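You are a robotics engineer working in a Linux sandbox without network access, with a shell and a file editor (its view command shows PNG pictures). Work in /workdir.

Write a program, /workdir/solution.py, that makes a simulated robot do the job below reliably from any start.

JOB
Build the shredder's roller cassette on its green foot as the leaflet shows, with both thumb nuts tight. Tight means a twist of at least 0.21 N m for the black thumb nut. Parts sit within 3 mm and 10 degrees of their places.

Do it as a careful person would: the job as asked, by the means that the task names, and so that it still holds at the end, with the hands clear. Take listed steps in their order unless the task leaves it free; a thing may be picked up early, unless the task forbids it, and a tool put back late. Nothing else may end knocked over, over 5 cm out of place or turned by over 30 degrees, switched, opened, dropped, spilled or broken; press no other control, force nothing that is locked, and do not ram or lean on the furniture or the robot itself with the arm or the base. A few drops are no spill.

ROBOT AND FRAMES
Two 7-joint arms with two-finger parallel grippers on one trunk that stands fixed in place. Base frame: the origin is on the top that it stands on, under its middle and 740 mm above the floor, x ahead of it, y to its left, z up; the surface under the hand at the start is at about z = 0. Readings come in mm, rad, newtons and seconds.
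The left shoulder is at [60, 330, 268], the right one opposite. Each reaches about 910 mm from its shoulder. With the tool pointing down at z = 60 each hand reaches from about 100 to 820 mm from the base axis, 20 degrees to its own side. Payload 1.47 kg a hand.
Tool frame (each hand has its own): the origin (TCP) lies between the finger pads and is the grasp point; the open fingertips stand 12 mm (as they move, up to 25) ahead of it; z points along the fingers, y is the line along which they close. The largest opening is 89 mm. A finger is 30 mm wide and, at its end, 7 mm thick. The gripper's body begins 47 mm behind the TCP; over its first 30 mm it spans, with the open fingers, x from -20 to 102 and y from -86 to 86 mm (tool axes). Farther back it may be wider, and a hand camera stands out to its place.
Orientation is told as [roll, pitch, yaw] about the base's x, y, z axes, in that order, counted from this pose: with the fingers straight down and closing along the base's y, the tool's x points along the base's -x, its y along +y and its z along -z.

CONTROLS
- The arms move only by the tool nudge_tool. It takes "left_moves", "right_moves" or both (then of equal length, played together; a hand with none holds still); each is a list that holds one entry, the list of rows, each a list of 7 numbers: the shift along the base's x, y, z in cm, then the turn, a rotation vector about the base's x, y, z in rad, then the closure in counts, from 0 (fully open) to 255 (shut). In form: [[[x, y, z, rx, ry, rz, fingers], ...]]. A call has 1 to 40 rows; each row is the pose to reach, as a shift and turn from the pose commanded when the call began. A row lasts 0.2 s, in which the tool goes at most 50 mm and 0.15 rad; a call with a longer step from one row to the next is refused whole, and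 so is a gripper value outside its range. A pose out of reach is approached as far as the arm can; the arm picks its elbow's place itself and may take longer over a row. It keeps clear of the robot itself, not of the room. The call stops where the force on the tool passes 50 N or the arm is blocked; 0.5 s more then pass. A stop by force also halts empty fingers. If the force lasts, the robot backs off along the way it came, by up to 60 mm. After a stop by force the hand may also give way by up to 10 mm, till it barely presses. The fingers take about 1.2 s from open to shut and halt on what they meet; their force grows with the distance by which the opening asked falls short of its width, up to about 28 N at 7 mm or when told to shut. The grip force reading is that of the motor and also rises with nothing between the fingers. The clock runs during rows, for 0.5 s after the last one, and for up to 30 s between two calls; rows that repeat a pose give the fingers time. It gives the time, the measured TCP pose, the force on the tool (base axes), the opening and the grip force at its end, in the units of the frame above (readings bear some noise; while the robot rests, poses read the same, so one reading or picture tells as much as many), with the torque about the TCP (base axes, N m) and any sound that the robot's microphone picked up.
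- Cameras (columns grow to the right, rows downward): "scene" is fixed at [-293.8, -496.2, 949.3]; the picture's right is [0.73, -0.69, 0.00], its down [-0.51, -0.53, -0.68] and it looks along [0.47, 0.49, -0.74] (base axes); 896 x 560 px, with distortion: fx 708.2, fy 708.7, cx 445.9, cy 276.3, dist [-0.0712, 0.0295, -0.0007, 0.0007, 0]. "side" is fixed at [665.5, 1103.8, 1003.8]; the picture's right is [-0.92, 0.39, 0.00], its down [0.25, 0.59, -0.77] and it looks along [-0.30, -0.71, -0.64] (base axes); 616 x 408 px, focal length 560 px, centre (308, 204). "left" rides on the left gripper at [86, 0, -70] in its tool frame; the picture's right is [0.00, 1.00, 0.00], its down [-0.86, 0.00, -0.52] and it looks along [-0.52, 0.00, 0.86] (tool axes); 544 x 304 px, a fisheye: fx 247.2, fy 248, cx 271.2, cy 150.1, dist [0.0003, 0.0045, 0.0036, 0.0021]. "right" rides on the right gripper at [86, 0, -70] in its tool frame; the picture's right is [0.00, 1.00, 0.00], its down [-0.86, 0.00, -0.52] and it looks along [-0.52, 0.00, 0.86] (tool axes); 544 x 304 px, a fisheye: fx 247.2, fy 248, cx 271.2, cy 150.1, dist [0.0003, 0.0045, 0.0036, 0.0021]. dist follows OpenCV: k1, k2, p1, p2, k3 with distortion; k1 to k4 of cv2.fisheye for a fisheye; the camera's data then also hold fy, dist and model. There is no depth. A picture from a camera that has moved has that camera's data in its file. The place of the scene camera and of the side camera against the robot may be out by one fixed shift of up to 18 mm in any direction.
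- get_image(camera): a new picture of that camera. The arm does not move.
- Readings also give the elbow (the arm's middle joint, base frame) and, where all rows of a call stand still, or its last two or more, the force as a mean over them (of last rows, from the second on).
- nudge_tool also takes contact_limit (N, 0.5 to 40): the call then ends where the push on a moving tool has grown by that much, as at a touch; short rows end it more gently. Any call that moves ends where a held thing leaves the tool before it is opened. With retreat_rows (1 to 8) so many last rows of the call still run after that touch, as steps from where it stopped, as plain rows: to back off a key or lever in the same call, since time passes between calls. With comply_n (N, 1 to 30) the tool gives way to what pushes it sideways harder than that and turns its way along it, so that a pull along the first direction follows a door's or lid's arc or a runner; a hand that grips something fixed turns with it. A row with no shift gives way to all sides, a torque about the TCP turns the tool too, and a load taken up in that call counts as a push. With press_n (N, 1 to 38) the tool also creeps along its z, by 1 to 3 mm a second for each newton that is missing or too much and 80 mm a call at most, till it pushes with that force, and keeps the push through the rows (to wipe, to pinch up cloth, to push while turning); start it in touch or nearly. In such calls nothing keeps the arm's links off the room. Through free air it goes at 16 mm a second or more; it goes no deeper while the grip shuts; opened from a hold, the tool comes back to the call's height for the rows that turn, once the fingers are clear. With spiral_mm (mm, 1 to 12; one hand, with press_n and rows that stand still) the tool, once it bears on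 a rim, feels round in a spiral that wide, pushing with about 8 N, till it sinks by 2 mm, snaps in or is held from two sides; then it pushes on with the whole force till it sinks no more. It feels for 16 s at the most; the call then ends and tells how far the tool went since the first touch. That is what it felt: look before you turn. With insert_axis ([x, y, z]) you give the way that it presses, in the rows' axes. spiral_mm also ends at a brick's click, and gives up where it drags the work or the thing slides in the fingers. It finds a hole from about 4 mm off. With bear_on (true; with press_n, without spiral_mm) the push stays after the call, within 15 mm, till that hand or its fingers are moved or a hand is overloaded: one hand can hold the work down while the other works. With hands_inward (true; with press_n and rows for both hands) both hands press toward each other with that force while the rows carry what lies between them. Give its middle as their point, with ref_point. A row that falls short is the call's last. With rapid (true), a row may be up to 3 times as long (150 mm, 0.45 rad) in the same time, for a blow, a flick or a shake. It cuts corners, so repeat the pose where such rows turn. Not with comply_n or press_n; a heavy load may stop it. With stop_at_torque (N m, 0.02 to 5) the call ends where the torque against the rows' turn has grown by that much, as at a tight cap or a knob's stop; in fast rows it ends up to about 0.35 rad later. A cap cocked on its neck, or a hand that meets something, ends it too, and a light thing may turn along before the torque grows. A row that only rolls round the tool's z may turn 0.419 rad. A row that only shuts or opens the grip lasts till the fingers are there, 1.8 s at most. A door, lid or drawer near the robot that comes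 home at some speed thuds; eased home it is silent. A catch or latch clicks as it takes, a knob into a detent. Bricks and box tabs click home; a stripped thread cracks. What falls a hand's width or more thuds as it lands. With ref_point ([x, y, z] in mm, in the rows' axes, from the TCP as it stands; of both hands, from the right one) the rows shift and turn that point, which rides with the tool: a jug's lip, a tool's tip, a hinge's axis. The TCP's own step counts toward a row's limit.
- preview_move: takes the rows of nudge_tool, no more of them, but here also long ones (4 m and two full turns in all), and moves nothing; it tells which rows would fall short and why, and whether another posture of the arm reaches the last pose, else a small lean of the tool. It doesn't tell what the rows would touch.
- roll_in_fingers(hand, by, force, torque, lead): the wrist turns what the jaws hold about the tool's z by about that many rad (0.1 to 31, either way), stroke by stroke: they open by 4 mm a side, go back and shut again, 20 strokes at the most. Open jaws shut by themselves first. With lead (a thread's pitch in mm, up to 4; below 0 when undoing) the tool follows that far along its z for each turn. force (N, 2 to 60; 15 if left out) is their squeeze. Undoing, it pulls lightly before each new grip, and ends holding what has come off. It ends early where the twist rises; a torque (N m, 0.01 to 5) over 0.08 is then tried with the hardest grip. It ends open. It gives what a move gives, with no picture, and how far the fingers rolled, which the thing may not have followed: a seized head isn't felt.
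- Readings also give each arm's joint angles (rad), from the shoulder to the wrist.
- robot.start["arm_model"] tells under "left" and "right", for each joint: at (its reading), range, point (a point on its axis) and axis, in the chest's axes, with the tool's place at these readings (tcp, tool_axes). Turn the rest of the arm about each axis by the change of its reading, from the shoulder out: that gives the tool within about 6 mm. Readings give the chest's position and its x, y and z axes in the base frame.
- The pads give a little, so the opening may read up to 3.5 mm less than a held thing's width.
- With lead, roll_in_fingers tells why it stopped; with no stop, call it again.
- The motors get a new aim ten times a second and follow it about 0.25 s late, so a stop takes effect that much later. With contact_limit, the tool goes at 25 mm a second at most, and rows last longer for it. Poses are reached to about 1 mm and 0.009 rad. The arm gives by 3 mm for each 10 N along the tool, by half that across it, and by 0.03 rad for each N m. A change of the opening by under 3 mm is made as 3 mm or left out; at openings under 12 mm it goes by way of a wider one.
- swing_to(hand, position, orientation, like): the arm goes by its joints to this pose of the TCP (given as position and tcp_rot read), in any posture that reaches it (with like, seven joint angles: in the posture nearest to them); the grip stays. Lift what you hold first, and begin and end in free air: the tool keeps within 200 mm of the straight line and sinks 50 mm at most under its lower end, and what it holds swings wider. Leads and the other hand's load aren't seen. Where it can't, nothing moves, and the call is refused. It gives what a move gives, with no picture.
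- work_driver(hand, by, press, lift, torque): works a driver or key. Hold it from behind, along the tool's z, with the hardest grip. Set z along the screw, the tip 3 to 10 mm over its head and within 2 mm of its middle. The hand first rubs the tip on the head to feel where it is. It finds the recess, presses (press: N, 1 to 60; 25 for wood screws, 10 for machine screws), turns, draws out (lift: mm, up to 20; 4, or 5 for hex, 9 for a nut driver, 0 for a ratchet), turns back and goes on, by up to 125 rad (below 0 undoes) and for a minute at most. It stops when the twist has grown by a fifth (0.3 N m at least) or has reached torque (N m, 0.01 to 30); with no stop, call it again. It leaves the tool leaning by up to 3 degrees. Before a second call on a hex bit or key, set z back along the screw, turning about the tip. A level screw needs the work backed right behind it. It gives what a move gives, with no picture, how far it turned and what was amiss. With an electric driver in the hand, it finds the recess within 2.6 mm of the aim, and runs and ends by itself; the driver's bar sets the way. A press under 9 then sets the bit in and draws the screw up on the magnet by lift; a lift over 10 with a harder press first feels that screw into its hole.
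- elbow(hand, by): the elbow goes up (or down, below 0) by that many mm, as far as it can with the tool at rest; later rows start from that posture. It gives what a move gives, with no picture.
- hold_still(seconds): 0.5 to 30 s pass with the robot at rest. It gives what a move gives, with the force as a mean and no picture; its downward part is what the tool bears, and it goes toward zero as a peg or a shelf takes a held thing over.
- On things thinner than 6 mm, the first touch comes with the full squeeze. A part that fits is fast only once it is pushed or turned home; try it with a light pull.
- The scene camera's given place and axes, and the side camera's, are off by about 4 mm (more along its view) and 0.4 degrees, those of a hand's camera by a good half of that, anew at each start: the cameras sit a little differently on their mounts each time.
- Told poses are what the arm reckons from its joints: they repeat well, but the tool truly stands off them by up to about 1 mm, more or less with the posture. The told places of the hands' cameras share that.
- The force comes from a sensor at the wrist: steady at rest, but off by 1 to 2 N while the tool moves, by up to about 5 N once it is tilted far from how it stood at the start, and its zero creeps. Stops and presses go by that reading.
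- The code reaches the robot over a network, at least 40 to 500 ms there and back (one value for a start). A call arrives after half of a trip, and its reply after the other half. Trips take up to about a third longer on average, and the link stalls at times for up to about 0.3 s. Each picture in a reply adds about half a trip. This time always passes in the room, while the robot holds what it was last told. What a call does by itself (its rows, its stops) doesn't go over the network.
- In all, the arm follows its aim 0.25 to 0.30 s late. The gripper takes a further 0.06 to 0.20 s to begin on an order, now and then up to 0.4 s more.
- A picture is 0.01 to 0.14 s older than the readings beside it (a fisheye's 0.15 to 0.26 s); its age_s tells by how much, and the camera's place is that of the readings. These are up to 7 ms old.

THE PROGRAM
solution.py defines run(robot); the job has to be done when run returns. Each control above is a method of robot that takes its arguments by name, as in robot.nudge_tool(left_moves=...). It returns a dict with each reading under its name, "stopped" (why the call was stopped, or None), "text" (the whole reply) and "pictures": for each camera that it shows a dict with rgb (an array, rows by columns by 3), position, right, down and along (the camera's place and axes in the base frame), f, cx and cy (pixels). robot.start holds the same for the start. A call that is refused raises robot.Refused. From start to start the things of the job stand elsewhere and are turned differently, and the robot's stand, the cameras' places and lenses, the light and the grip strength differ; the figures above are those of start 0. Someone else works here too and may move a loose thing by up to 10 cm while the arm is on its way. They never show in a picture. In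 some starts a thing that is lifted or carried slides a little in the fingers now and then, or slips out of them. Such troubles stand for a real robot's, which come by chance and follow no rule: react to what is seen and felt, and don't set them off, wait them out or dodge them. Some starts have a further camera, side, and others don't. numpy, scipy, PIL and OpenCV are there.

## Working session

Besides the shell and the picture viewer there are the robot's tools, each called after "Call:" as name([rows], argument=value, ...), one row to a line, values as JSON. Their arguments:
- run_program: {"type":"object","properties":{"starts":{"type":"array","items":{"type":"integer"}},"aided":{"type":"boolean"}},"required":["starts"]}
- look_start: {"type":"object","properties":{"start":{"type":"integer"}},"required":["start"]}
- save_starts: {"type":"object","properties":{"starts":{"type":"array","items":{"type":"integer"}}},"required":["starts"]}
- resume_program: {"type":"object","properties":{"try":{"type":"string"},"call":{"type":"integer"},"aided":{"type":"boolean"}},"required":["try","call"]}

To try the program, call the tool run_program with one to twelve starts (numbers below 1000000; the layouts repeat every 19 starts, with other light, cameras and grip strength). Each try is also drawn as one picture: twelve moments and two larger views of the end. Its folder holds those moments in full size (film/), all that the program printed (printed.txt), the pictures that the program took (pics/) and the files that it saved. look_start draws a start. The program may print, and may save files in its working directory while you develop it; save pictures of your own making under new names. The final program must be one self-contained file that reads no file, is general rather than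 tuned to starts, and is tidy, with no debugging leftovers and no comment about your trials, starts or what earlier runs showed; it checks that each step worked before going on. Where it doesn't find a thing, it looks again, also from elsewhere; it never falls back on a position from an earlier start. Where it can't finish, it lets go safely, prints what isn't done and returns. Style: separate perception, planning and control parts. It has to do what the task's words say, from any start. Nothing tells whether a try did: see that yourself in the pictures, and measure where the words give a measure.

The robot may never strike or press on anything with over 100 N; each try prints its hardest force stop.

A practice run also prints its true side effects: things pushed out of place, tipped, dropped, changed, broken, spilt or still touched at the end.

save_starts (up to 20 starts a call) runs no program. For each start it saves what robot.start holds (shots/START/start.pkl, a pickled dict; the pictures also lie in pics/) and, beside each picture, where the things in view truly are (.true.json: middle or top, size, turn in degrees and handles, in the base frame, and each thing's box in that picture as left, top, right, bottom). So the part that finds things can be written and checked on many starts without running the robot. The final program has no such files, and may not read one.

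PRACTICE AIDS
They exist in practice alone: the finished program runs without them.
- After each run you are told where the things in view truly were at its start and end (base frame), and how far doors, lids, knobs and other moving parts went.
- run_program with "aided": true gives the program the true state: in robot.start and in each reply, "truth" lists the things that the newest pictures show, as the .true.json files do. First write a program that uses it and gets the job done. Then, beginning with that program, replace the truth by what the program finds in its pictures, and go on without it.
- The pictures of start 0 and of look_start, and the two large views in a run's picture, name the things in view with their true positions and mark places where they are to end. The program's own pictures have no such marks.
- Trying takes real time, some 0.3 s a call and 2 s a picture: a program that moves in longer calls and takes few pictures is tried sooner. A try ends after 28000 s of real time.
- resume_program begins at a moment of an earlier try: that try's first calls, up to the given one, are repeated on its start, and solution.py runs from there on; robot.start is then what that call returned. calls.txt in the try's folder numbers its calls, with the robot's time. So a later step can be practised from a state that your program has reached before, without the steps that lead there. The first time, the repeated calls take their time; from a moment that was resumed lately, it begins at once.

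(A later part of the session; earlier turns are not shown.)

```bash
cd /workdir && cat src/0_head.py src/1_picture.py src/2_fit.py
```

```text
"""Builds the shredder's roller cassette on its green foot, as the leaflet shows.

The file has four parts: perception (pictures to poses), planning (poses to grasps and
paths), control (the arms) and the job, which strings them together. Units are mm, rad and N.
"""
import copy
from collections import namedtuple
from dataclasses import dataclass
from functools import cache, cached_property, partial
from itertools import chain, islice, product

import cv2
import numpy as np
from scipy.spatial.transform import Rotation

deg = np.radians

# ------------------------------------------------------------------ the parts and the leaflet

# Colours are flags: a middling grey counts both as bright and as black.
UNSEEN, WOOD, BRIGHT, BLACK, BLUE, GREEN, BRONZE, OTHER = 0, 1, 2, 4, 8, 16, 32, 64

# width is the size across the jaws; a kind with a length is a flat bar along its own y, with
# bores for the shafts and holes for the posts; waist is the height at which the full width begins.
Kind = namedtuple("Kind", "name colour width height bore waist length hole hexagon", defaults=(0, 0, 0, False))
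GEAR = Kind("gear", BRIGHT, 48.4, 12, 12.9, hexagon=True)
RING = Kind("ring", BRIGHT, 55, 11, 13.5, hexagon=True)
SPACER = Kind("spacer", BLUE, 29.3, 11, 14.9)
BUSH = Kind("bush", BRONZE, 23.4, 18, 10.7, waist=9)
NUT = Kind("thumb nut", BLACK, 28.5, 17.7, 9.4, waist=7)
COVER = Kind("gear cover", BLACK, 54, 8, 16, length=180, hole=15)
PLATE = Kind("end plate", GREEN, 50, 10, 16.5, length=180, hole=9.5)
FOOT = Kind("foot", GREEN, 78.8, 18, 0, length=188.8)
DISCS, BARS = (GEAR, RING, SPACER, BUSH, NUT), (COVER, PLATE)

# The foot's frame: x runs away from the label, y to the left as seen from the label's side.
FOOT_HALF = np.array([39.4, 94.4])
FOOT_TOP = 18
SHAFT_Y, SHAFT_TOP = 22, 117.5
POST_Y, POST_TOP = 75, 121
HEXAGON_TOP = 95
PINS = [(SHAFT_Y, 4.9, SHAFT_TOP), (POST_Y, 3.9, POST_TOP)]

# A seat: where along the foot a part goes, the height of its underside, and its turn there.
Seat = namedtuple("Seat", "kind y z turn")


def leaflet():
    """The seats in the order of the leaflet's steps."""
    flats = {SHAFT_Y: deg(30), -SHAFT_Y: deg(40)}
    seats = [Seat(GEAR, y, FOOT_TOP, flats[y]) for y in (SHAFT_Y, -SHAFT_Y)]
    seats.append(Seat(COVER, 0, 31, 0))
    for layer in range(5):
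        y, z = SHAFT_Y * (-1) ** layer, 39 + RING.height * layer
        seats += [Seat(RING, y, z, flats[y]), Seat(SPACER, -y, z, 0)]
    seats.append(Seat(PLATE, 0, 96, 0))
    seats += [Seat(BUSH, y, 97, 0) for y in (SHAFT_Y, -SHAFT_Y)]
    return seats + [Seat(NUT, y, 106, 0) for y in (POST_Y, -POST_Y)]


# ------------------------------------------------------------------ the robot and its ways

BASES = {"left": (60.0, 330.0), "right": (60.0, -330.0)}
FULL_OPENING = 88.7
SHOULDER_Z, WRIST_LENGTH = 268, 247
TOOL_DOWN = np.diag([-1.0, 1.0, -1.0])
MOUNT_DOUBT = np.array([5, 5, 5, 1, 1, 1])
# The gripper's body and its camera: from and to along the tool's x, half-width, start behind the TCP.
HAND_BLOCKS = [(-22, 22, 52, 47), (-40, 40, 52, 65), (-58, -30, 18, 75), (20, 112, 25, 62), (100, 130, 25, 90),
               (-50, 50, 50, 170)]
# The middles of balls that cover the hand, and how far they keep from those of the other arm.
HAND_BALLS = np.array([(0, 35, -25), (0, -35, -25), (75, 0, -85), (0, 0, -90), (0, 0, -170), (0, 0, -250)])
ARMS_APART = 155

# An upright body: its middle, yaw and half-sizes, the radius that rounds it off, and its top.
Body = namedtuple("Body", "x y yaw half_x half_y rounding top")
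STAND = [Body(*base, 0, 0, 0, 68, 330) for base in BASES.values()] + [
    Body(0, 0, 0, 0, 0, 50, 125), Body(-15, 0, 0, 90, 28, 0, 125), Body(-100, 0, 0, 100, 0, 30, np.inf)]

STEP, TURN_STEP = 44, 0.135     # the most that a row shifts and turns the hand
CARRY_Z = 165                   # the TCP's height at which the fingers pass over the pins
OVER_PARTS = 32                 # the height at which a load passes over the loose parts
LOWEST_OVER_PINS = 77           # the TCP's height at which the gripper's body still clears them
TALL = 290                      # nothing that stands on the bench is taken to be taller
HOVER = 62                      # how far before its grasp the hand looks at a part
TOUCH = 8                       # the push that counts as meeting something
SEATED = 3.5                    # a part seen no higher than this above its seat sits on it
STROKE = 4.8                    # one turn of the wrist on a nut
TIGHT = 0.21                    # N m

# ------------------------------------------------------------------ geometry

# A pose of a hand: the TCP, the yaw, and the tilt about the closing line (camera up is positive).
Pose = namedtuple("Pose", "x y z yaw tilt")
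# A place of a thing: x, y and z of its underside, its yaw, and its lean about the base's x and y.
X, Y, Z, YAW, LEAN_X, LEAN_Y = np.eye(6)


def wrap(angle, period=2 * np.pi):
    return (angle + period / 2) % period - period / 2


def heading(angle):
    return np.stack([np.cos(angle), np.sin(angle)], -1)


def apart(first, second, axes=2):
    return np.linalg.norm(np.subtract(first[:axes], second[:axes]))


def tool_axes(pose):
    return TOOL_DOWN @ Rotation.from_euler("yz", [pose[4], pose[3]]).as_matrix().T


def from_tool(points, pose):
    return points @ tool_axes(pose) + pose[:3]


def to_tool(points, pose):
    return (points - pose[:3]) @ tool_axes(pose).T


def box_distance(points, box):
    """The level distance from points to a box given by its middle, yaw and half-sizes."""
    local = (points - np.array(box[:2])) @ heading(box[2] + np.array([0, np.pi / 2])).T
    return np.linalg.norm(np.maximum(abs(local) - box[3:5], 0), axis=-1)


def body_of(kind, place):
    size = (kind.width / 2, kind.length / 2, 0) if kind.length else (0, 0, kind.width / 2)
    return Body(place[0], place[1], place[3], *size, place[2] + kind.height)


def fingertip(opening):
    """How far ahead of the TCP the fingertips stand at this opening."""
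    return np.sqrt(55 ** 2 - (opening / 2 - 8.9) ** 2) - 30.04


def finger_outline(opening):
    """Corners (y, z) of one finger and of its linkage in the tool frame, and their half-widths."""
    y, z = opening / 2, fingertip(opening)
    knee = (55.7 + 0.34 * opening, -36 - 0.36 * opening)
    return [([(y, z), (y + 7, z), (y + 7, z - 12), (y, z - 12)], 16),
            ([(y, z - 9), (y + 13, z - 9), (y + 14, z - 50), (y, z - 50)], 16),
            ([(y + 6, z - 36), (y + 24, z - 38), knee, (knee[0], knee[1] - 16), (20, -60)], 13)]
# ================================================================== PERCEPTION

class Picture:
    """A colour picture with the model of its camera, placed in the base frame."""

    def __init__(self, data):
        self.smooth = cv2.GaussianBlur(np.asarray(data["rgb"], np.float32), (0, 0), 0.6)
        self.position = np.array(data["position"], float)
        self.axes = Rotation.from_matrix([data["right"], data["down"], data["along"]]).as_matrix()
        self.focal = np.array([data["f"], data.get("fy", data["f"])])
        self.centre = np.array([data["cx"], data["cy"]])
        self.fisheye = data.get("model") == "fisheye"
        self.dist = np.array(data.get("dist", [0, 0]), float)
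        self.usable = np.pad(np.ones(np.subtract(self.smooth.shape[:2], 6), np.uint8), 3)

    def remounted(self, error):
        """The same picture from a camera shifted (mm) and turned (0.01 rad) in its own axes."""
        other = copy.copy(self)
        other.position = self.position + error[:3] @ self.axes
        other.axes = Rotation.from_rotvec(error[3:] / 100).as_matrix() @ self.axes
        return other

    def project(self, points):
        local = (points - self.position) @ self.axes.T
        side = np.hypot(local[..., 0], local[..., 1]) + 1e-9
        angle = np.arctan2(side, local[..., 2])
        if self.fisheye:
            radius = angle * np.polyval([*self.dist[::-1], 1], angle ** 2)
        else:
            radius = np.tan(np.minimum(angle, 1.0))
            radius = radius * np.polyval([self.dist[1], self.dist[0], 1], radius ** 2)
        return self.centre + self.focal * local[..., :2] * (radius / side)[..., None]

    def sample(self, layer, pixels, method=cv2.INTER_LINEAR):
        """Values of a picture-sized layer at these pixels; zero outside the picture."""
        grid = pixels.reshape(len(pixels), -1, 2).astype(np.float32)
        return cv2.remap(layer, grid, None, method).reshape(pixels.shape[:-1] + layer.shape[2:])

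    def at(self, layer, points):
        return self.sample(layer, self.project(points), cv2.INTER_NEAREST)

    def hide(self, points):
        """Marks the outline of a convex body as unusable."""
        outline = cv2.convexHull(self.project(points).round().astype(np.int32))
        cv2.fillConvexPoly(self.usable, outline, 0)
        cv2.polylines(self.usable, [outline], True, 0, 3)

    def hide_hand(self, pose, opening):
        """Marks the fingers and the dark corners of the lens as unusable."""
        rows, columns = np.indices(self.usable.shape)
        self.usable[np.hypot(columns - self.centre[0], rows - self.centre[1]) > 1.05 * self.focal[0]] = 0
        for corners, half in finger_outline(opening):
            for side in (1, -1):
                body = np.array([(x, side * y, z) for y, z in corners for x in (-half, half)])
                self.hide(from_tool(body, pose))

    @cached_property
    def tones(self):
        """Per pixel: redness, blueness and brightness, as logarithms."""
        red, green, blue = np.log(self.smooth + 4).transpose(2, 0, 1)
        return np.dstack([red - green, blue - green, green])

    def wood_tone(self):
        """The tone of the bench top for this camera, from the stretch in front of the robot."""
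        grid = ground_grid((100, -700), (600, 700), 10)
        tones = self.at(self.tones, grid)[self.at(self.usable, grid) > 0]
        return np.median(tones[(tones[:, 0] > 0) & (tones[:, 1] < -0.12) & (tones[:, 2] > 4)], axis=0)

    def sort_colours(self, wood):
        """Gives each pixel its colour, judged against the bench top's tone and its brightness near by."""
        red, blue, light = (self.tones - wood).transpose(2, 0, 1)
        wooden = (abs(red) < 0.07) & (abs(blue) < 0.11) & (light > -0.9) & (self.usable > 0)
        shade = cv2.blur(light * wooden, (71, 71)) / (cv2.blur(wooden.astype(float), (71, 71)) + 0.02)
        grey, lit = (red < -0.04) & (blue > 0.06), light - shade
        rules = [(UNSEEN, self.usable == 0),
                 (WOOD, wooden),
                 (BRONZE, (red > 0.09) & (blue < -0.12)),
                 (BLUE, (red < -0.24) & (blue > 0.52)),
                 (GREEN, (red < -0.3) & (blue < 0.15)),
                 (BLACK, (lit < -0.9) | grey & (lit < -0.5)),
                 (BLACK | BRIGHT, grey & (lit < -0.15)),
                 (BRIGHT, grey)]
        self.colours = np.select([rule for _, rule in rules], [name for name, _ in rules], OTHER).astype(np.uint8)

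    def share(self, colour, points):
        """Which share of the points that the picture shows has this colour; none if it shows few."""
        colours = self.at(self.colours, points)
        seen = colours[colours != UNSEEN]
        return np.mean(seen & colour > 0) if len(seen) > 0.4 * colours.size else 0.0

    def across(self, points, tangents):
        """The pixels of points on edges, and the picture's directions across those edges."""
        pixels = self.project(points)
        along = self.project(points + 0.1 * tangents) - pixels
        return pixels, along[..., ::-1] * (1, -1) / np.linalg.norm(along, axis=-1, keepdims=True)

    def contrast(self, points, tangents):
        """From 0 to 1: how clearly the colour changes across each of these edge points."""
        pixels, normals = self.across(points, tangents)
        step = self.sample(self.smooth, pixels + 0.8 * normals) - self.sample(self.smooth, pixels - 0.8 * normals)
        step = np.linalg.norm(step, axis=-1) / (np.linalg.norm(self.sample(self.smooth, pixels), axis=-1) + 60)
        return step / (step + 0.12)

    def nearest_edges(self, points, tangents, reach):
        """Where the picture has an edge near each edge point: pixels, normals and whether it has one."""
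        pixels, normals = self.across(points, tangents)
        steps = np.arange(-reach - 1, reach + 1.01, 0.25)
        lines = pixels[:, None] + steps[:, None] * normals[:, None]
        profile = self.sample(self.smooth, lines, cv2.INTER_CUBIC)
        slope = np.linalg.norm(profile[:, 4:] - profile[:, :-4], axis=2)
        before, here, after, steps = slope[:, :-2], slope[:, 1:-1], slope[:, 2:], steps[3:-3]
        merit = here * ((here >= before) & (here > after)) * np.exp(-0.8 * (steps / reach) ** 2)
        best = np.arange(len(pixels)), merit.argmax(1)
        bend = np.minimum(before[best] - 2 * here[best] + after[best], -1e-6)
        offsets = steps[best[1]] + np.clip(0.125 * (before[best] - after[best]) / bend, -0.25, 0.25)
        return pixels + offsets[:, None] * normals, normals, merit[best] > 4


def ground_grid(low, high, cell, height=0.0):
    x, y = np.meshgrid(np.arange(low[0], high[0], cell), np.arange(low[1], high[1], cell), indexing="ij")
    return np.dstack([x, y, np.full(x.shape, height)])


# ------------------------------------------------------------------ edge models
# An edge model is an array of rows: a point, then the edge's direction there.

def rim(radius, z, y=0.0, angles=None):
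    angles = np.linspace(0, 2 * np.pi, int(12 + 1.3 * radius), False) if angles is None else angles
    x, across = heading(angles).T
    return np.c_[radius * x, y + radius * across, z + 0 * x, -across, x, 0 * x]


def border(corners, z, shares):
    """Points along the sides of a polygon whose corners run anticlockwise."""
    rows = []
    for first, second in zip(corners, np.roll(corners, -1, 0)):
        side = second - first
        rows += [[*(first + share * side), z, *side / np.linalg.norm(side), 0] for share in shares(side)]
    return np.array(rows)


def rectangle(half, z):
    corners = np.array([(1, -1), (1, 1), (-1, 1), (-1, -1)]) * half
    return border(corners, z, lambda side: np.linspace(0.07, 0.93, int(np.linalg.norm(side) / 8)))


def facing(edges, eye):
    """By how much the eye lies outside the upright face below each edge point, as a slope."""
    sight = eye - edges[:, :3]
    return (sight[:, 0] * edges[:, 4] - sight[:, 1] * edges[:, 3]) / np.linalg.norm(sight, axis=1)


def part_edges(kind, eye):
    """The edges of a part as seen from a point in the part's own frame."""
    top, radius = kind.height, kind.width / 2
    if kind.hexagon:
        corners = kind.bore / np.sqrt(3) * heading(deg(np.arange(30, 390, 60)))
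        bore = border(corners, top, lambda side: (0.2, 0.35, 0.5, 0.65, 0.8))
    else:
        bore = rim(kind.bore / 2, top)
    if kind is GEAR:
        tooth = [(19.3, -0.14), (24.4, -0.03), (24.4, 0.03), (19.3, 0.14)]
        corners = [r * heading(deg(20) * n + angle) for n in range(18) for r, angle in tooth]
        flanks = border(np.array(corners), top, lambda side: [0.5])
        return np.vstack([flanks, bore])
    if kind is RING:
        outline = rim(radius - 0.85, top - 0.35)
        return np.vstack([outline[facing(outline, eye) < 0.45], bore])
    if kind.length:
        outline = rectangle((radius, kind.length / 2), top)
        bore = np.vstack([rim(size / 2, top, side * y) for size, y in ((kind.bore, SHAFT_Y), (kind.hole, POST_Y))
                          for side in (1, -1)])
    else:
        outline = rim(radius, top)
    near = facing(outline, eye) > 0.15
    lower = outline[near] - (0, 0, top - kind.waist, 0, 0, 0)
    return np.vstack([outline[~near] if kind.colour == BLACK else outline, lower, bore])


def foot_edges(eye):
    """The edges of the bare foot, its shafts and its posts as seen from a point in its frame."""
    outline = rectangle(FOOT_HALF, FOOT_TOP)
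    slope = facing(outline, eye)
    edges = [outline[(slope < -0.03) | (slope > 0.15)]]
    for y, radius, top in [(side * y, *pin) for y, *pin in PINS for side in (1, -1)]:
        away = np.array([0, y]) - eye[:2]
        distance, bearing = np.linalg.norm(away), np.arctan2(away[1], away[0])
        if distance > 35:
            edges.append(rim(radius - 0.8, top - 0.7, y, bearing + np.linspace(-0.9, 0.9, 7)))
            for side in heading(bearing + np.array([1, -1]) * (np.pi / 2 + np.arcsin(radius / distance))):
                edges.append([[*(radius * side + (0, y)), z, 0, 0, 1] for z in np.linspace(102, 114, 6)])
    return np.vstack(edges)


def turn_of(places):
    places = np.asarray(places, float)
    return (Rotation.from_rotvec(places[..., [4, 5, 3]] * (1, 1, 0))
            * Rotation.from_rotvec(places[..., [4, 5, 3]] * (0, 0, 1))).as_matrix()


def put(edges, places):
    """The points and directions of an edge model in the base frame, for one place or for many."""
    turn = np.swapaxes(turn_of(places), -1, -2)
    return edges[:, :3] @ turn + places[..., None, :3], edges[:, 3:] @ turn


def visible(model, picture, place):
    """Those edges of a model, put at this place, that the picture can show."""
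    edges = model((picture.position - place[:3]) @ turn_of(place))
    return edges[picture.at(picture.usable, put(edges, place)[0]) > 0]


# ------------------------------------------------------------------ fitting edge models

def fit_edges(views, size, reaches):
    """Finds the numbers, each of about unit size, with which views() lies on the pictures' edges.

    views(numbers) lists (picture, points, directions). Also gives the share of points that agree.
    """
    numbers = np.zeros(size)
    for reach in reaches:
        found = [picture.nearest_edges(points, tangents, reach) for picture, points, tangents in views(numbers)]
        pixels, normals, clear = (np.concatenate(column) for column in zip(*found))

        def misses(trial):
            expected = np.vstack([picture.project(points) for picture, points, _ in views(trial)])
            return ((expected - pixels) * normals).sum(1)

        miss = misses(numbers)
        slopes = np.array([misses(numbers + 0.01 * unit) - miss for unit in np.eye(size)]).T / 0.01
        step = np.zeros(size)
        for _ in range(5):
            weighted = slopes.T * clear / (1 + ((miss + slopes @ step) / max(0.4, reach / 5)) ** 2)
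            step = -np.linalg.solve(weighted @ slopes + np.eye(size), weighted @ miss + numbers)
        numbers = numbers + step
    return numbers, np.mean(clear & (abs(miss + slopes @ step) < 0.8))


def fit_part(picture, kind, guess, search, freedom):
    """The place of a part near a guess, and the share of its edges that the picture bears out.

    search lists the changes of the place that are tried first; freedom lists the ways in which
    the best of them is then refined, each as large as the doubt along it.
    """
    model = partial(part_edges, kind)
    edges = visible(model, picture, guess)
    if len(edges) < 15:
        return guess, 0.0
    trials = guess + search
    start = trials[picture.contrast(*put(edges, trials)).mean(1).argmax()]
    edges = visible(model, picture, start)
    if len(edges) < 15:
        return guess, 0.0
    numbers, agreement = fit_edges(lambda trial: [(picture, *put(edges, start + trial @ freedom))],
                                   len(freedom), (2.5, 2, 1.5))
    place = start + numbers @ freedom
    return hexagon_turn(picture, kind, place) if kind is RING else place, agreement


def hexagon_turn(picture, kind, place):
    """The place with the yaw at which the dark corners of a part's hexagonal bore stand."""
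    angles, flats = deg(np.arange(0, 360, 4)), kind.bore / 2
    rims = np.array([put(rim(flats * size, kind.height, angles=angles), place)[0] for size in (1, 1.05, 1.1, 1.15)])
    light = picture.sample(picture.tones[..., 2], picture.project(rims)).mean(0)
    return place + YAW * np.angle(light @ np.exp(6j * angles)) / 6


def lattice(*axes):
    """All sums of steps along several ways; each axis is a way and its list of steps."""
    sums = np.zeros((1, 6))
    for way, steps in axes:
        sums = (sums[:, None] + np.outer(steps, way)).reshape(-1, 6)
    return sums


def calibrate(pictures, foot):
    """The foot's place and the error of a hand camera's mount, from views at several yaws."""
    mount, freedom = np.zeros(6), np.array([10 * X, 10 * Y, 0.1 * YAW])
    for reaches in ((8, 6, 5, 4), (3, 2, 2, 1.5)):
        models = [visible(foot_edges, picture.remounted(mount), foot) for picture in pictures]

        def views(trial):
            return [(picture.remounted(mount + trial[3:] * MOUNT_DOUBT), *put(edges, foot + trial[:3] @ freedom))
                    for picture, edges in zip(pictures, models)]

        numbers, agreement = fit_edges(views, 9, reaches)
        foot, mount = foot + numbers[:3] @ freedom, mount + numbers[3:] * MOUNT_DOUBT
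    return foot, mount, agreement
```

```bash
cd /workdir && cat src/3_find.py src/4_plan.py
```

```text
# ------------------------------------------------------------------ finding things

@dataclass(eq=False)
class Part:
    """A part that was seen: from how far at the nearest, and how often."""
    kind: Kind
    place: np.ndarray
    distance: float = 0.0
    sightings: int = 1


def outline_of(kind, place, margin=0.0, z=0.0):
    """Points around a thing at this place, that far outside it and that high above its underside."""
    radius = kind.width / 2 + margin
    return put(rectangle((radius, kind.length / 2 + margin), z) if kind.length else rim(radius, z), place)[0]


def face_of(kind, place):
    """Points on the top face of a thing at this place."""
    return outline_of(kind, place, -min(8, (kind.width - kind.bore) / 4), kind.height)


def disc(radius):
    return cv2.getStructuringElement(cv2.MORPH_ELLIPSE, (2 * int(radius) + 1,) * 2)


def top_view(picture, height, cell):
    """The picture's colours on a level plane, as far as the camera looks down steeply enough."""
    grid = ground_grid(picture.position[:2] - 480, picture.position[:2] + 480, cell, height)
    steep = np.linalg.norm(grid[..., :2] - picture.position[:2], axis=-1) < 1.45 * picture.position[2]
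    return picture.at(picture.colours, grid) * steep, grid[..., :2]


def patches_of(colours, colour, cell):
    """Where a top view has this colour, with bores and other small gaps filled."""
    patches = cv2.morphologyEx(np.minimum(colours & colour, 1), cv2.MORPH_CLOSE, disc(1))
    _, gaps, stats, _ = cv2.connectedComponentsWithStats(1 - patches, connectivity=4)
    return patches | (stats[:, cv2.CC_STAT_AREA] * cell ** 2 < 600)[gaps]


def round_patches(picture, kinds):
    """The kinds and rough places of round patches that have a part's colour and size."""
    colours, grid = top_view(picture, 9, 2)
    for kind in kinds:
        depth = cv2.distanceTransform(patches_of(colours, kind.colour, 2), cv2.DIST_L2, 5) * 4 / kind.width
        cores = (depth > 0.7) & (depth < 1.45) & (depth > cv2.dilate(depth, disc(kind.width / 4)) - 0.1)
        _, _, stats, middles = cv2.connectedComponentsWithStats(cores.astype(np.uint8))
        for (_, _, *size, _), middle in zip(stats[1:], middles[1:]):
            if max(size) < 0.35 * kind.width:
                yield kind, np.array([*grid[0, 0] + 2 * middle[::-1], 0, 0, 0, 0])


def bar_patches(picture, kinds):
    """The kinds and rough places of bars that fill a patch of their colour and stand out from it."""
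    colours, grid = top_view(picture, 9, 4)
    around = ground_grid((-112, -112), (113, 113), 4)[..., :2]
    for kind in kinds:
        patches = patches_of(colours, kind.colour, 4)
        _, _, stats, _ = cv2.connectedComponentsWithStats(patches)
        for left, top, columns, rows, area in stats[1:]:
            if not 0.6 < 16 * area / (kind.width * kind.length) < 4:
                continue
            crop, trials = np.s_[top:top + rows, left:left + columns], []
            for yaw in deg(np.arange(0, 180, 4)):
                beyond = box_distance(around, (0, 0, yaw, kind.width / 2, kind.length / 2))
                inside, band = beyond == 0, (beyond > 2) & (beyond < 14)
                merit = cv2.filter2D(patches[crop].astype(np.float32), -1, inside / inside.sum() - band / band.sum(),
                                     borderType=cv2.BORDER_CONSTANT)
                trials.append((merit.max(), *grid[crop].reshape(-1, 2)[merit.argmax()], 0, yaw, 0, 0))
            if max(trials)[0] > 0.5:
                yield kind, np.array(max(trials)[1:])


def fit_on_bench(picture, kind, guess):
    """The place of a part that lies flat near a guess, or None, and how well it shows."""
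    steps = np.arange(-6, 6.1, 1.5)
    turns = deg(np.arange(-30, 30, 4)) if kind.hexagon else deg([-3, 0, 3]) if kind.length else [0]
    place, agreement = fit_part(picture, kind, guess, lattice((X, steps), (Y, steps), (YAW, turns)),
                                np.array([5 * X, 5 * Y, 0.1 * YAW]))
    if (agreement < 0.55 or picture.share(kind.colour, face_of(kind, place)) < 0.6
            or picture.share(WOOD, outline_of(kind, place, 12, kind.height / 2)) < 0.45):
        return None, 0.0
    return place, agreement


def find_parts(picture):
    """The parts that lie flat on the bench in this picture."""
    parts = []
    for kind, guess in [*round_patches(picture, DISCS), *bar_patches(picture, BARS)]:
        place, agreement = fit_on_bench(picture, kind, guess)
        if place is not None and np.mean(picture.at(picture.usable, outline_of(kind, place, 3))) > 0.88:
            parts.append((agreement, Part(kind, place, np.linalg.norm(place[:3] - picture.position))))
    return [part for agreement, part in parts
            if not any(more > agreement and apart(other.place, part.place) < 15 for more, other in parts)]


def find_foot(picture):
    """The rough place of the bare foot, with its label toward the robot, or None."""
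    for _, guess in bar_patches(picture, [FOOT]):
        steps = np.arange(-12, 12.1, 2)
        trials = guess + lattice((X, steps), (Y, steps), (YAW, deg(np.arange(-6, 6.1, 2))))
        edges = visible(foot_edges, picture, guess)
        if len(edges) < 50:
            continue
        contrast = picture.contrast(*put(edges, trials)).mean(1)
        place = trials[contrast.argmax()]
        if contrast.max() > 0.4 and picture.share(WOOD, outline_of(FOOT, place, 20, 9)) > 0.5:
            place[3] = wrap(place[3] + np.pi * (heading(place[3]) @ place[:2] < 0))
            return place
    return None


def fit_in_hand(picture, kind, guess, yaw):
    """The place of a held part, or None. The part may have slid or tipped between the pads.

    One picture tells little about the distance, so the plainest account of it is preferred.
    """
    forward, sideways = heading(yaw) @ [X, Y], heading(yaw + np.pi / 2) @ [X, Y]
    pitch = heading(yaw + np.pi / 2) @ [LEAN_X, LEAN_Y]
    across, along = (forward + Z) / 2, (forward - Z) / 2
    slack = [(sideways, (-1.2, 0, 1.2)), (YAW, deg([-4, 0, 4]) if kind.hexagon else [0])]
    accounts = [(0, [(across, (-1.2, 0, 1.2))]),
                (0.08, [(Z, np.arange(-11, 9))]),
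                (0.08, [(forward, np.arange(-14, 15))]),
                (0.16, [(Z, np.arange(-10, 9)), (forward, np.arange(-10, 11, 2))]),
                (0.16, [(Z, np.arange(-8, 9)), (pitch, deg(np.arange(-15, 16, 3)))])]
    fits = []
    for doubt, moves in accounts:
        place, agreement = fit_part(picture, kind, guess, lattice(*slack, *moves),
                                    np.array([2 * across, 0.25 * along, sideways, 0.05 * YAW, 0.01 * pitch]))
        fits.append((agreement - doubt, place))
    merit, place = max(fits, key=lambda fit: fit[0])
    note("  in hand", np.array([fit[0] for fit in fits]), (place - guess) @ np.array([forward, sideways, Z, YAW * 57.3, pitch * 57.3]).T)  #D
    return place if merit > 0.35 else None


def height_on_pins(picture, kind, seat):
    """How far above its seat a part hangs on the pins, or None if it is not on them."""
    search = lattice((Z, np.arange(-5, POST_TOP + 2 - seat[2], 0.5)))
    place, agreement = fit_part(picture, kind, seat, search, np.array([0.3 * X, 0.3 * Y, 3 * Z, 0.03 * YAW]))
    note("  on pins", agreement, picture.share(kind.colour, face_of(kind, place)), place - seat)  #D
    if agreement < 0.4 or picture.share(kind.colour, face_of(kind, place)) < 0.3:
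        return None
    return place[2] - seat[2]


class Bench:
    """What the pictures have told of the bench: its bare stretches, the foot and the parts."""

    CELL = 4
    LEVELS = (0, 50, 90, 140)

    def __init__(self):
        self.grid = ground_grid((-300, -1100), (1100, 1100), self.CELL)
        self.clear = np.zeros((len(self.LEVELS), *self.grid.shape[:2]), np.uint8)
        self.foot = None
        self.loose = []
        self.built = []

    def note_wood(self, picture, doubt=0):
        """Marks the cells, at each level, through which the picture sees the bench top."""
        wood = cv2.morphologyEx((picture.colours == WOOD).astype(np.uint8), cv2.MORPH_OPEN, disc(3))
        for index, level in enumerate(self.LEVELS):
            if level < picture.position[2] - 60:
                self.clear[index:] |= cv2.erode(picture.at(wood, self.grid + (0, 0, level)), disc(doubt / self.CELL))

    def note_parts(self, picture):
        """Forgets the parts in whose place the picture shows wood, and enters those that it shows."""
        self.loose = [part for part in self.loose if apart(part.place, picture.position) > 1.2 * picture.position[2]
                      or picture.share(WOOD, face_of(part.kind, part.place) - (0, 0, 4)) < 0.8]
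        for part in find_parts(picture):
            if self.is_taken(part.place):
                continue
            twins = [old for old in self.loose if apart(old.place, part.place) < 0.7 * part.kind.width]
            same = [old for old in twins if old.kind is part.kind and apart(old.place, part.place) < 14]
            nearest = min([part] + same, key=lambda seen: seen.distance - 30 * (seen is part))
            nearest.sightings = 1 + sum(old.sightings for old in same)
            if same or not any(old.distance < part.distance - 100 for old in twins):
                self.loose = [old for old in self.loose if old not in twins] + [nearest]
                if nearest.sightings > 1:
                    self.note_low(nearest.kind, nearest.place, 14)

    def note_low(self, kind, place, margin):
        """What hides the wood here is a known thing and not a tall one."""
        body = body_of(kind, place)
        self.clear |= box_distance(self.grid[..., :2], body) < body.rounding + margin

    def note_foot(self, place):
        self.foot = place
        self.loose = [part for part in self.loose if not self.is_taken(part.place)]
        self.note_low(FOOT, place, 36)

    def is_taken(self, place):
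        """Whether the robot or the foot stands there, so that no loose part can."""
        return any(box_distance(place[:2], body) < body.rounding + 8 for body in STAND + self.foot_bodies()[:1])

    def foot_bodies(self):
        if self.foot is None:
            return []
        x, y, _, yaw = self.foot[:4]
        return [body_of(FOOT, self.foot), Body(x, y, yaw, 15, 122, 0, 8)] + [
            Body(*self.foot[:2] + side * along * heading(yaw + np.pi / 2), 0, 0, 0, 8, top)
            for along, _, top in PINS for side in (1, -1)]

    def sure_of(self, kind):
        return [part for part in self.loose if part.kind is kind and part.sightings > 1]


# ================================================================== PLANNING

@cache
def hand_points(opening):
    """Points on those faces of the gripper that can meet something below or beside it."""
    points = []
    for corners, half in finger_outline(opening):
        for y, z, _ in border(np.array(corners), 0, lambda side: np.arange(0, 1, 9 / np.linalg.norm(side)))[:, :3]:
            points += [(x, side * y, z) for x in (-half, 0, half) for side in (1, -1)]
    for back, front, half, behind in HAND_BLOCKS:
        face = ground_grid((0, -1), (1.01, 1.01), 0.25)[:, ::2].reshape(-1, 3)
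        points += [(back + x * (front - back), y * half, -z) for x, y, _ in face for z in (behind, behind + 50)]
    return np.array(points)


class Load:
    """A part in a hand, and where it sits against that hand."""

    def __init__(self, kind, pose, place):
        self.kind = kind
        self.ahead, self.aside = heading(pose.yaw + np.array([0, np.pi / 2])) @ (place[:2] - pose[:2])
        self.rise, self.turn = place[2] - pose.z, place[3] - pose.yaw
        self.shape = to_tool(outline_of(kind, place), pose)

    def place(self, poses):
        """The part's place with the hand at one pose, or at many."""
        x, y, z, yaw, _ = np.transpose(poses)
        shift = self.ahead * heading(yaw) + self.aside * heading(yaw + np.pi / 2)
        return np.transpose([x + shift[..., 0], y + shift[..., 1], z + self.rise, yaw + self.turn, 0 * z, 0 * z])


class Room:
    """The free space as it is known now. Whatever has not been seen through counts as solid."""

    AHEAD = heading(deg(np.arange(-60, 61, 4)))
    AMPLE = 60

    def __init__(self, bench, without=None):
        self.origin = bench.grid[0, 0, :2]
        free = [cv2.morphologyEx(level, cv2.MORPH_CLOSE, disc(3)) for level in bench.clear]
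        self.free = (np.dstack([cv2.distanceTransform(level, cv2.DIST_L2, 5) for level in free]) - 2) * bench.CELL
        self.tops = np.array([*bench.LEVELS[1:], TALL])
        _, labels, stats, _ = cv2.connectedComponentsWithStats(bench.clear[0])
        top = bench.grid[labels == 1 + stats[1:, cv2.CC_STAT_AREA].argmax()][::5, :2]
        self.walls = (top @ self.AHEAD.T).max(0)
        self.bodies = STAND + bench.foot_bodies() + [
            body_of(part.kind, part.place) for part in bench.loose + bench.built if part is not without]

    def gaps(self, points):
        """How far each point is from anything that stands on or behind the bench."""
        ground, z = points[..., :2], points[..., 2]
        cells = np.clip(np.rint((ground - self.origin) / Bench.CELL), 0, np.subtract(self.free.shape[:2], 1))
        unknown = np.maximum(self.free[cells[..., 0].astype(int), cells[..., 1].astype(int)], z[..., None] - self.tops)
        gaps = np.minimum(unknown.min(-1), (self.walls - ground @ self.AHEAD.T).min(-1)).clip(max=self.AMPLE)
        low, high = ground.reshape(-1, 2).min(0), ground.reshape(-1, 2).max(0)
        for body in self.bodies:
            if apart(body, np.clip(body[:2], low, high)) < sum(body[3:6]) + self.AMPLE:
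                gaps = np.minimum(gaps, np.maximum(box_distance(ground, body) - body.rounding, z - body.top))
        return gaps

    def clearance(self, poses, shape):
        """The least gap that a shape in the tool frame leaves at these poses."""
        return self.gaps(np.array([from_tool(shape, pose) for pose in poses])).min()

    def bareness(self, kind, places):
        """How wide the bare bench is around what lies under a part at each of these places."""
        flat = places * (1, 1, 0, 1, 0, 0)
        return self.gaps(np.concatenate([outline_of(kind, flat)[:, ::3], flat[:, None, :3]], 1)).min(1)

    def fall_risk(self, load, way):
        """How badly it could end if the load slipped out: worse over other things, and from high up."""
        places = load.place(way)
        height = places[:, 2]
        return np.sum(np.exp(-self.bareness(load.kind, places).clip(0) / (6 + height / 8)) + height / 1000 + 0.03)


def keeps_apart(way, other):
    """Whether a hand on this way stays well away from the other arm, or at least comes no nearer."""
    gaps = [np.linalg.norm(from_tool(HAND_BALLS, pose)[:, None] - other.balls, axis=2).min() for pose in way]
    return min(gaps) > min(ARMS_APART, gaps[0] - 3)


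# ------------------------------------------------------------------ ways

def polar(base, point):
    x, y = np.subtract(point[:2], base)
    return np.arctan2(y, x), np.hypot(x, y)


def eased(length):
    """Shares of a way of this many full steps, with a soft start and a soft end."""
    count = int(np.ceil(length)) + 2
    speeds = np.minimum(np.minimum(np.arange(1, count + 1), np.arange(count, 0, -1)), 3)
    return (np.cumsum(speeds) / speeds.sum())[:, None]


def line(start, goal, turn_step=TURN_STEP):
    change = np.subtract(goal, start)
    length = max(np.linalg.norm(change[:3]) / STEP, np.linalg.norm(change[3:]) / turn_step)
    return start + change * eased(length) if length > 0.02 else np.array([goal])


def arc(base, start, goal, bulge=0):
    """The way from one pose to another around the arm's own base, swinging that far outward."""
    first, last = (np.array([*polar(base, pose), *pose[2:]]) for pose in (start, goal))
    change = last - first
    length = np.linalg.norm([change[0] * (max(first[1], last[1]) + max(bulge, 0)),
                             abs(change[1]) + 3 * abs(bulge), change[2]])
    shares = eased(max(length / STEP, np.linalg.norm(change[3:]) / TURN_STEP))
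    steps = first + change * shares
    return np.c_[base + (steps[:, 1:2] + bulge * np.sin(np.pi * shares)) * heading(steps[:, 0]), steps[:, 2:]]


def backed(pose, distance):
    return Pose(*from_tool(np.array([0, 0, -distance]), pose), *pose[3:])


def raised(pose, z):
    """The pose drawn back along the fingers until the TCP is at least that high."""
    return backed(pose, max(0, z - pose.z) / np.cos(pose.tilt))


def route(room, arm, goal):
    """The way to a pose: back along the fingers, across as low as is free, and down again."""
    start = arm.pose
    ends = [raised(pose, CARRY_Z) for pose in (start, goal)]
    for height in (CARRY_Z, 240, TALL + 45):
        first, last = (pose._replace(z=max(pose.z, height)) for pose in ends)
        across = arc(arm.base, first, last)
        if room.clearance(across, arm.shape) > 12:
            break
    legs = [(start, ends[0]), (ends[0], first), None, (last, ends[1]), (ends[1], goal)]
    return np.vstack([line(*leg) if leg else across for leg in legs if not leg or apart(*leg, 3) > 2])


def bare_spots(room, arm, yaw=None):
    """Poses with the load just above bare bench, at this yaw or with the wrist as it is; and how bare."""
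    start = arm.pose
    spots = [arm.wound(Pose(*arm.base + radius * heading(bearing), OVER_PARTS - arm.load.rise,
                            start.yaw + bearing - polar(arm.base, start)[0] if yaw is None else yaw, start.tilt))
             for bearing, radius in product(deg(np.arange(-100, 101, 5)), range(260, 640, 25))]
    return [(spot, bare) for spot, bare in zip(spots, room.bareness(arm.load.kind, arm.load.place(spots)))
            if bare > 10 and arm.strain(spot) < np.inf]


def hauls(room, arm, endings):
    """Ways for the load through one of the endings; first those that keep it low and over bare bench.

    An ending is a cost, a spot and the way on from that spot.
    """
    start = raised(arm.pose, OVER_PARTS - arm.load.rise)
    endings = sorted(endings, key=lambda ending: ending[0] + apart(ending[1], start) / 150)[:30]
    options = []
    for (cost, spot, onward), bulge in product(endings, (0, -45, 45, -90, 90)):
        across = arc(arm.base, start, spot, bulge)
        if max(arm.strain(Pose(*pose)) for pose in across[::3]) < arm.strain(start) + 3:
            options.append((cost + room.fall_risk(arm.load, across), across, onward))
    margin = min(6, room.clearance([start], arm.shape) - 1)
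    low = (np.vstack([line(arm.pose, start), across, onward])
           for _, across, onward in sorted(options, key=lambda option: option[0])[:60]
           if room.clearance([*across, *onward[:-3]], arm.shape) > margin)
    goals = (Pose(*onward[-1]) for _, _, onward in endings)
    high = (route(room, arm, goal) for goal in goals if room.clearance([goal], arm.shape) > 6)
    return chain(islice(low, 8), islice(high, 8))


def ways_to_pins(room, arm, goal):
    """Ways for a load to a pose over the pins: low up to the foot, then up and across."""
    endings = []
    for spot, _ in bare_spots(room, arm, goal.yaw) + [(raised(arm.pose, OVER_PARTS - arm.load.rise), 0)]:
        if apart(spot, goal) < 240:
            above = spot._replace(z=goal.z)
            onward = np.vstack([line(spot, above), line(above, goal)])
            endings.append((room.fall_risk(arm.load, onward), spot, onward))
    return hauls(room, arm, endings)


def ways_to_bench(room, arm):
    """Ways for a load to a spot in the open, where an upright hand can take it again."""
    endings = []
    for spot, bare in bare_spots(room, arm):
        above = spot._replace(z=max(spot.z, arm.pose.z))
        cost = (room.AMPLE - bare) / 12 + arm.strain(spot._replace(tilt=0)) + max(0, 330 - apart(arm.base, spot)) / 40
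        endings.append((cost, above, line(above, spot)))
    return hauls(room, arm, endings)


# ------------------------------------------------------------------ grasps and seats

# A grasp: the hand's pose, the opening with which it comes down, and whether it can seat the part.
Grasp = namedtuple("Grasp", "arm pose opening square cost")


def grasp_pose(kind, place, yaw, tilt=0, offset=0):
    """The pose with the part that far along the tool's x and the fingers' lower corner just clear."""
    tips = Pose(*place[:2] + offset * heading(yaw), place[2] + kind.waist + 1.5 + 15 * abs(np.sin(tilt)), yaw, tilt)
    return backed(tips, fingertip(kind.width))


def grasp_choices(kind):
    """The turns against the part, tilts and offsets with which a kind can be gripped; plain ones first."""
    tilts = (-0.22, 0.22, -0.44, 0.44)
    if kind.length:
        return [(turn, tilt, offset) for tilt in (0, *tilts) for turn in deg([90, 270]) for offset in range(-80, 81, 10)]
    ways = [(0, 0), (0, -8), (0, 8)] + [(tilt, -8 * np.sign(tilt)) for tilt in tilts]
    return [(turn, *way) for way in ways for turn in deg(np.arange(0, 360, 20 if kind is GEAR else 15))]


def grasps(room, arm, part):
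    """The ways in which this arm can take a part without touching anything else, best first."""
    kind, found = part.kind, []
    for turn, tilt, offset in grasp_choices(kind):
        pose = arm.wound(grasp_pose(kind, part.place, part.place[3] + turn, tilt, offset))
        square = not tilt and (abs(offset) < 65 if kind.length else not offset)
        cost = arm.strain(pose) + abs(offset) / 20 + 4 * abs(tilt) + (abs(pose.yaw - arm.seat_yaw) / 3 if square else 6)
        if cost > min([grasp.cost for grasp in found], default=50) + 4:
            continue
        for spare in (16, 9, 5):
            opening = round(kind.width + spare)
            clearance = room.clearance([pose, backed(pose, 70)][:1 + bool(tilt)], hand_points(opening))
            if clearance > 1.5:
                found.append(Grasp(arm, pose, opening, square, cost + 12 / clearance + 16 / spare))
                break
    return sorted(found, key=lambda grasp: grasp.cost)


def seat_place(foot, seat):
    return foot + np.array([*seat.y * heading(foot[3] + np.pi / 2), seat.z, seat.turn, 0, 0])


def pose_over(arm, seat, z):
    """The upright pose that holds the load in line with its seat, its underside at this height."""
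    load, place, yaw = arm.load, seat_place(arm.foot, seat), arm.seat_yaw
    if load.kind.hexagon or load.kind.length:
        yaw += wrap(place[3] - load.turn - yaw, np.pi if load.kind.length else np.pi / 3)
    return Pose(*np.array([*place[:2], z]) - load.place(Pose(0, 0, 0, yaw, 0))[:3], yaw, 0)
```

```bash
cd /workdir && cat src/5_control.py
```

```text
# ================================================================== CONTROL

class Mishap(Exception):
    """A step did not work out; the job looks anew and tries again."""


class Link:
    """The robot, together with its newest readings."""

    def __init__(self, robot):
        self.robot = robot
        self.reading = robot.start

    def call(self, control, **arguments):
        """Moves the robot and tells why it stopped early, if it did."""
        try:
            self.reading = getattr(self.robot, control)(**arguments)
        except self.robot.Refused as refusal:
            raise Mishap(f"the robot refused a move ({refusal})") from refusal
        return self.reading["stopped"]


class Arm:
    """One arm with its gripper and its hand camera."""

    def __init__(self, link, side):
        self.link, self.side = link, side
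        self.sign = 1 if side == "left" else -1
        self.base = np.array(BASES[side])
        self.opening = FULL_OPENING
        self.mount = np.zeros(6)
        self.wood = None
        self.foot = None
        self.load = None
        self.parked = False

    def read(self, name):
        return np.array(self.link.reading[f"{self.side}_{name}"], float)

    @property
    def pose(self):
        """The measured pose, with the yaw counted on through full turns as the wrist has them."""
        position, (_, tilt, yaw) = self.read("position"), self.read("tcp_rot")
        wrist = self.middle_yaw(position) + self.sign * self.read("joint angles")[6]
        return Pose(*position, wrist + wrap(yaw - wrist), tilt)

    @property
    def shape(self):
        """Points on the hand and its load, in the tool frame."""
        points = hand_points(round(max(self.opening, self.read("opening").item())))
        return np.vstack([points, self.load.shape]) if self.load else points

    @property
    def balls(self):
        """The middles of balls that cover the whole arm."""
        hand, elbow = from_tool(HAND_BALLS, self.pose), self.read("elbow")
        return np.vstack([hand, np.linspace([*self.base, SHOULDER_Z], elbow, 6), np.linspace(elbow, hand[-1], 7)])

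    @property
    def seat_yaw(self):
        """The yaw at which the fingers close across the row of pins."""
        return self.wound(Pose(*self.foot[:3], self.foot[3] + self.sign * np.pi / 2, 0)).yaw

    @property
    def underside(self):
        return self.pose.z + self.load.rise

    def middle_yaw(self, point):
        """The yaw over this point with the wrist in the middle of its range."""
        return polar(self.base, point)[0] + self.sign * np.pi

    def wound(self, pose):
        """The same pose with its yaw counted within the wrist's range."""
        middle = self.middle_yaw(pose)
        return pose._replace(yaw=middle + wrap(pose.yaw - middle))

    def lookout(self, bearing, radius, z, tilt):
        """A pose around the arm's base with the camera on the outer side."""
        return Pose(*self.base + radius * heading(bearing), z, bearing + self.sign * np.pi, tilt)

    def strain(self, pose):
        """How awkward a pose is for this arm; infinite where it is surely out of reach."""
        twist = abs(pose.yaw - self.middle_yaw(pose))
        radius = apart(self.base, backed(pose, WRIST_LENGTH))
        if twist > deg(155) or not 195 < radius < 690:
            return np.inf
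        crowding = max(0, 330 - apart(self.base * (1, -1), pose)) / 10
        return (twist / 2) ** 4 / 2 + max(0, 240 - radius) / 20 + max(0, radius - 560) / 30 + crowding

    def picture(self, data):
        picture = Picture(data).remounted(self.mount)
        picture.hide_hand(self.pose, self.read("opening"))
        if self.wood is None:
            self.wood = picture.wood_tone()
        picture.sort_colours(self.wood)
        return picture

    def look(self):
        return self.picture(self.link.robot.get_image(camera=self.side)["pictures"][self.side])

    def rows(self, poses, origin=None):
        """The rows that lead through these poses, from the measured pose or from a given one."""
        poses = np.array(poses)
        position, turn = self.read("position"), Rotation.from_euler("xyz", self.read("tcp_rot"))
        if origin is not None:
            position, turn = origin[:3], Rotation.from_euler("yz", origin[[4, 3]])
        turns = (Rotation.from_euler("yz", poses[:, [4, 3]]) * turn.inv()).as_rotvec()
        for before, after in zip(turns, turns[1:]):
            if before @ after < 0 and np.linalg.norm(before) > 2:
                after *= 1 - 2 * np.pi / np.linalg.norm(after)
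        return self.with_fingers(np.c_[(poses[:, :3] - position) / 10, turns])

    def with_fingers(self, moves):
        closure = np.clip((FULL_OPENING - self.opening) / 0.349, 0, 255)
        return {f"{self.side}_moves": [[[*map(float, move), float(closure)] for move in moves]]}

    def can_follow(self, poses):
        sparse = np.array(poses)[::-(len(poses) // 20 + 1)][::-1]
        return "would fall short" not in self.link.robot.preview_move(**self.rows(sparse))["text"]

    def follow(self, poses, **guards):
        """Goes through the poses and tells why it stopped early, if it did."""
        self.parked = False
        for first in range(0, len(poses), 40):
            rows = self.rows(poses[first:first + 40], poses[first - 1] if first else None)
            stopped = self.link.call("nudge_tool", **rows, **guards)
            if stopped:
                return stopped
        return None

    def travel(self, poses):
        """Goes through free air, and makes sure of having arrived."""
        stopped = self.follow(np.vstack([poses, poses[-1:]]))
        if stopped or apart(self.pose, poses[-1], 3) > 6 or abs(wrap(self.pose.yaw - poses[-1][3])) > 0.1:
            raise Mishap(f"the {self.side} hand did not get where it was sent ({stopped})")

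    def settle(self, goal):
        """Closes in on a pose near by until the readings agree with it."""
        for _ in range(4):
            if apart(self.pose, goal) < 0.6 and abs(self.pose.z - goal.z) < 1 and abs(self.pose.yaw - goal.yaw) < 0.012:
                return
            self.travel(line(self.pose, goal) if apart(self.pose, goal, 3) > 8 or abs(self.pose.yaw - goal.yaw) > 0.1
                        else np.array([goal]))

    def feel_to(self, goal, limit=TOUCH, slow_at=()):
        """Goes straight to a pose, slowest near the given heights; tells whether something stopped it."""
        start, length, gone = self.pose, apart(self.pose, goal, 3), [0]
        while gone[-1] < length:
            z = start.z + (goal.z - start.z) * gone[-1] / length
            gone.append(min(length, gone[-1] + (1.5 if any(-5 < z - level < 6 for level in slow_at) else 4)))
        poses = start + np.outer(gone[1:] + [length], np.subtract(goal, start) / max(length, 1e-6))
        stopped = self.follow(poses, contact_limit=limit)
        if stopped and self.load and not self.holds(self.load.kind):
            raise Mishap(f"the {self.load.kind.name} left the fingers")
        return stopped is not None

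    def fingers(self, opening):
        self.opening = opening
        self.link.call("nudge_tool", **self.with_fingers([np.zeros(6)]))

    def holds(self, kind):
        return abs(self.read("opening") - kind.width + 1) < 4

    def let_go(self, spare):
        self.load = None
        self.fingers(min(FULL_OPENING, self.read("opening") + spare))

    def feel_for_hole(self):
        """Lets the load, which bears on its pin, feel round in a spiral until it sinks."""
        self.link.call("nudge_tool", **self.with_fingers([np.zeros(6)] * 2), press_n=5, spiral_mm=4)
        note("  spiral", self.underside, self.read("contact_force"))  #D

    def twist(self, angle, step, **guards):
        """Turns the hand clockwise about the upright; tells whether the torque stopped it."""
        angles = np.linspace(0, angle, int(np.ceil(abs(angle) / step)) + 1)[1:]
        stopped = self.link.call("nudge_tool", **self.with_fingers([(0, 0, 0, 0, 0, -turn) for turn in angles]), **guards)
        if stopped and "torque" not in stopped:
            raise Mishap(stopped)
        return stopped is not None
```

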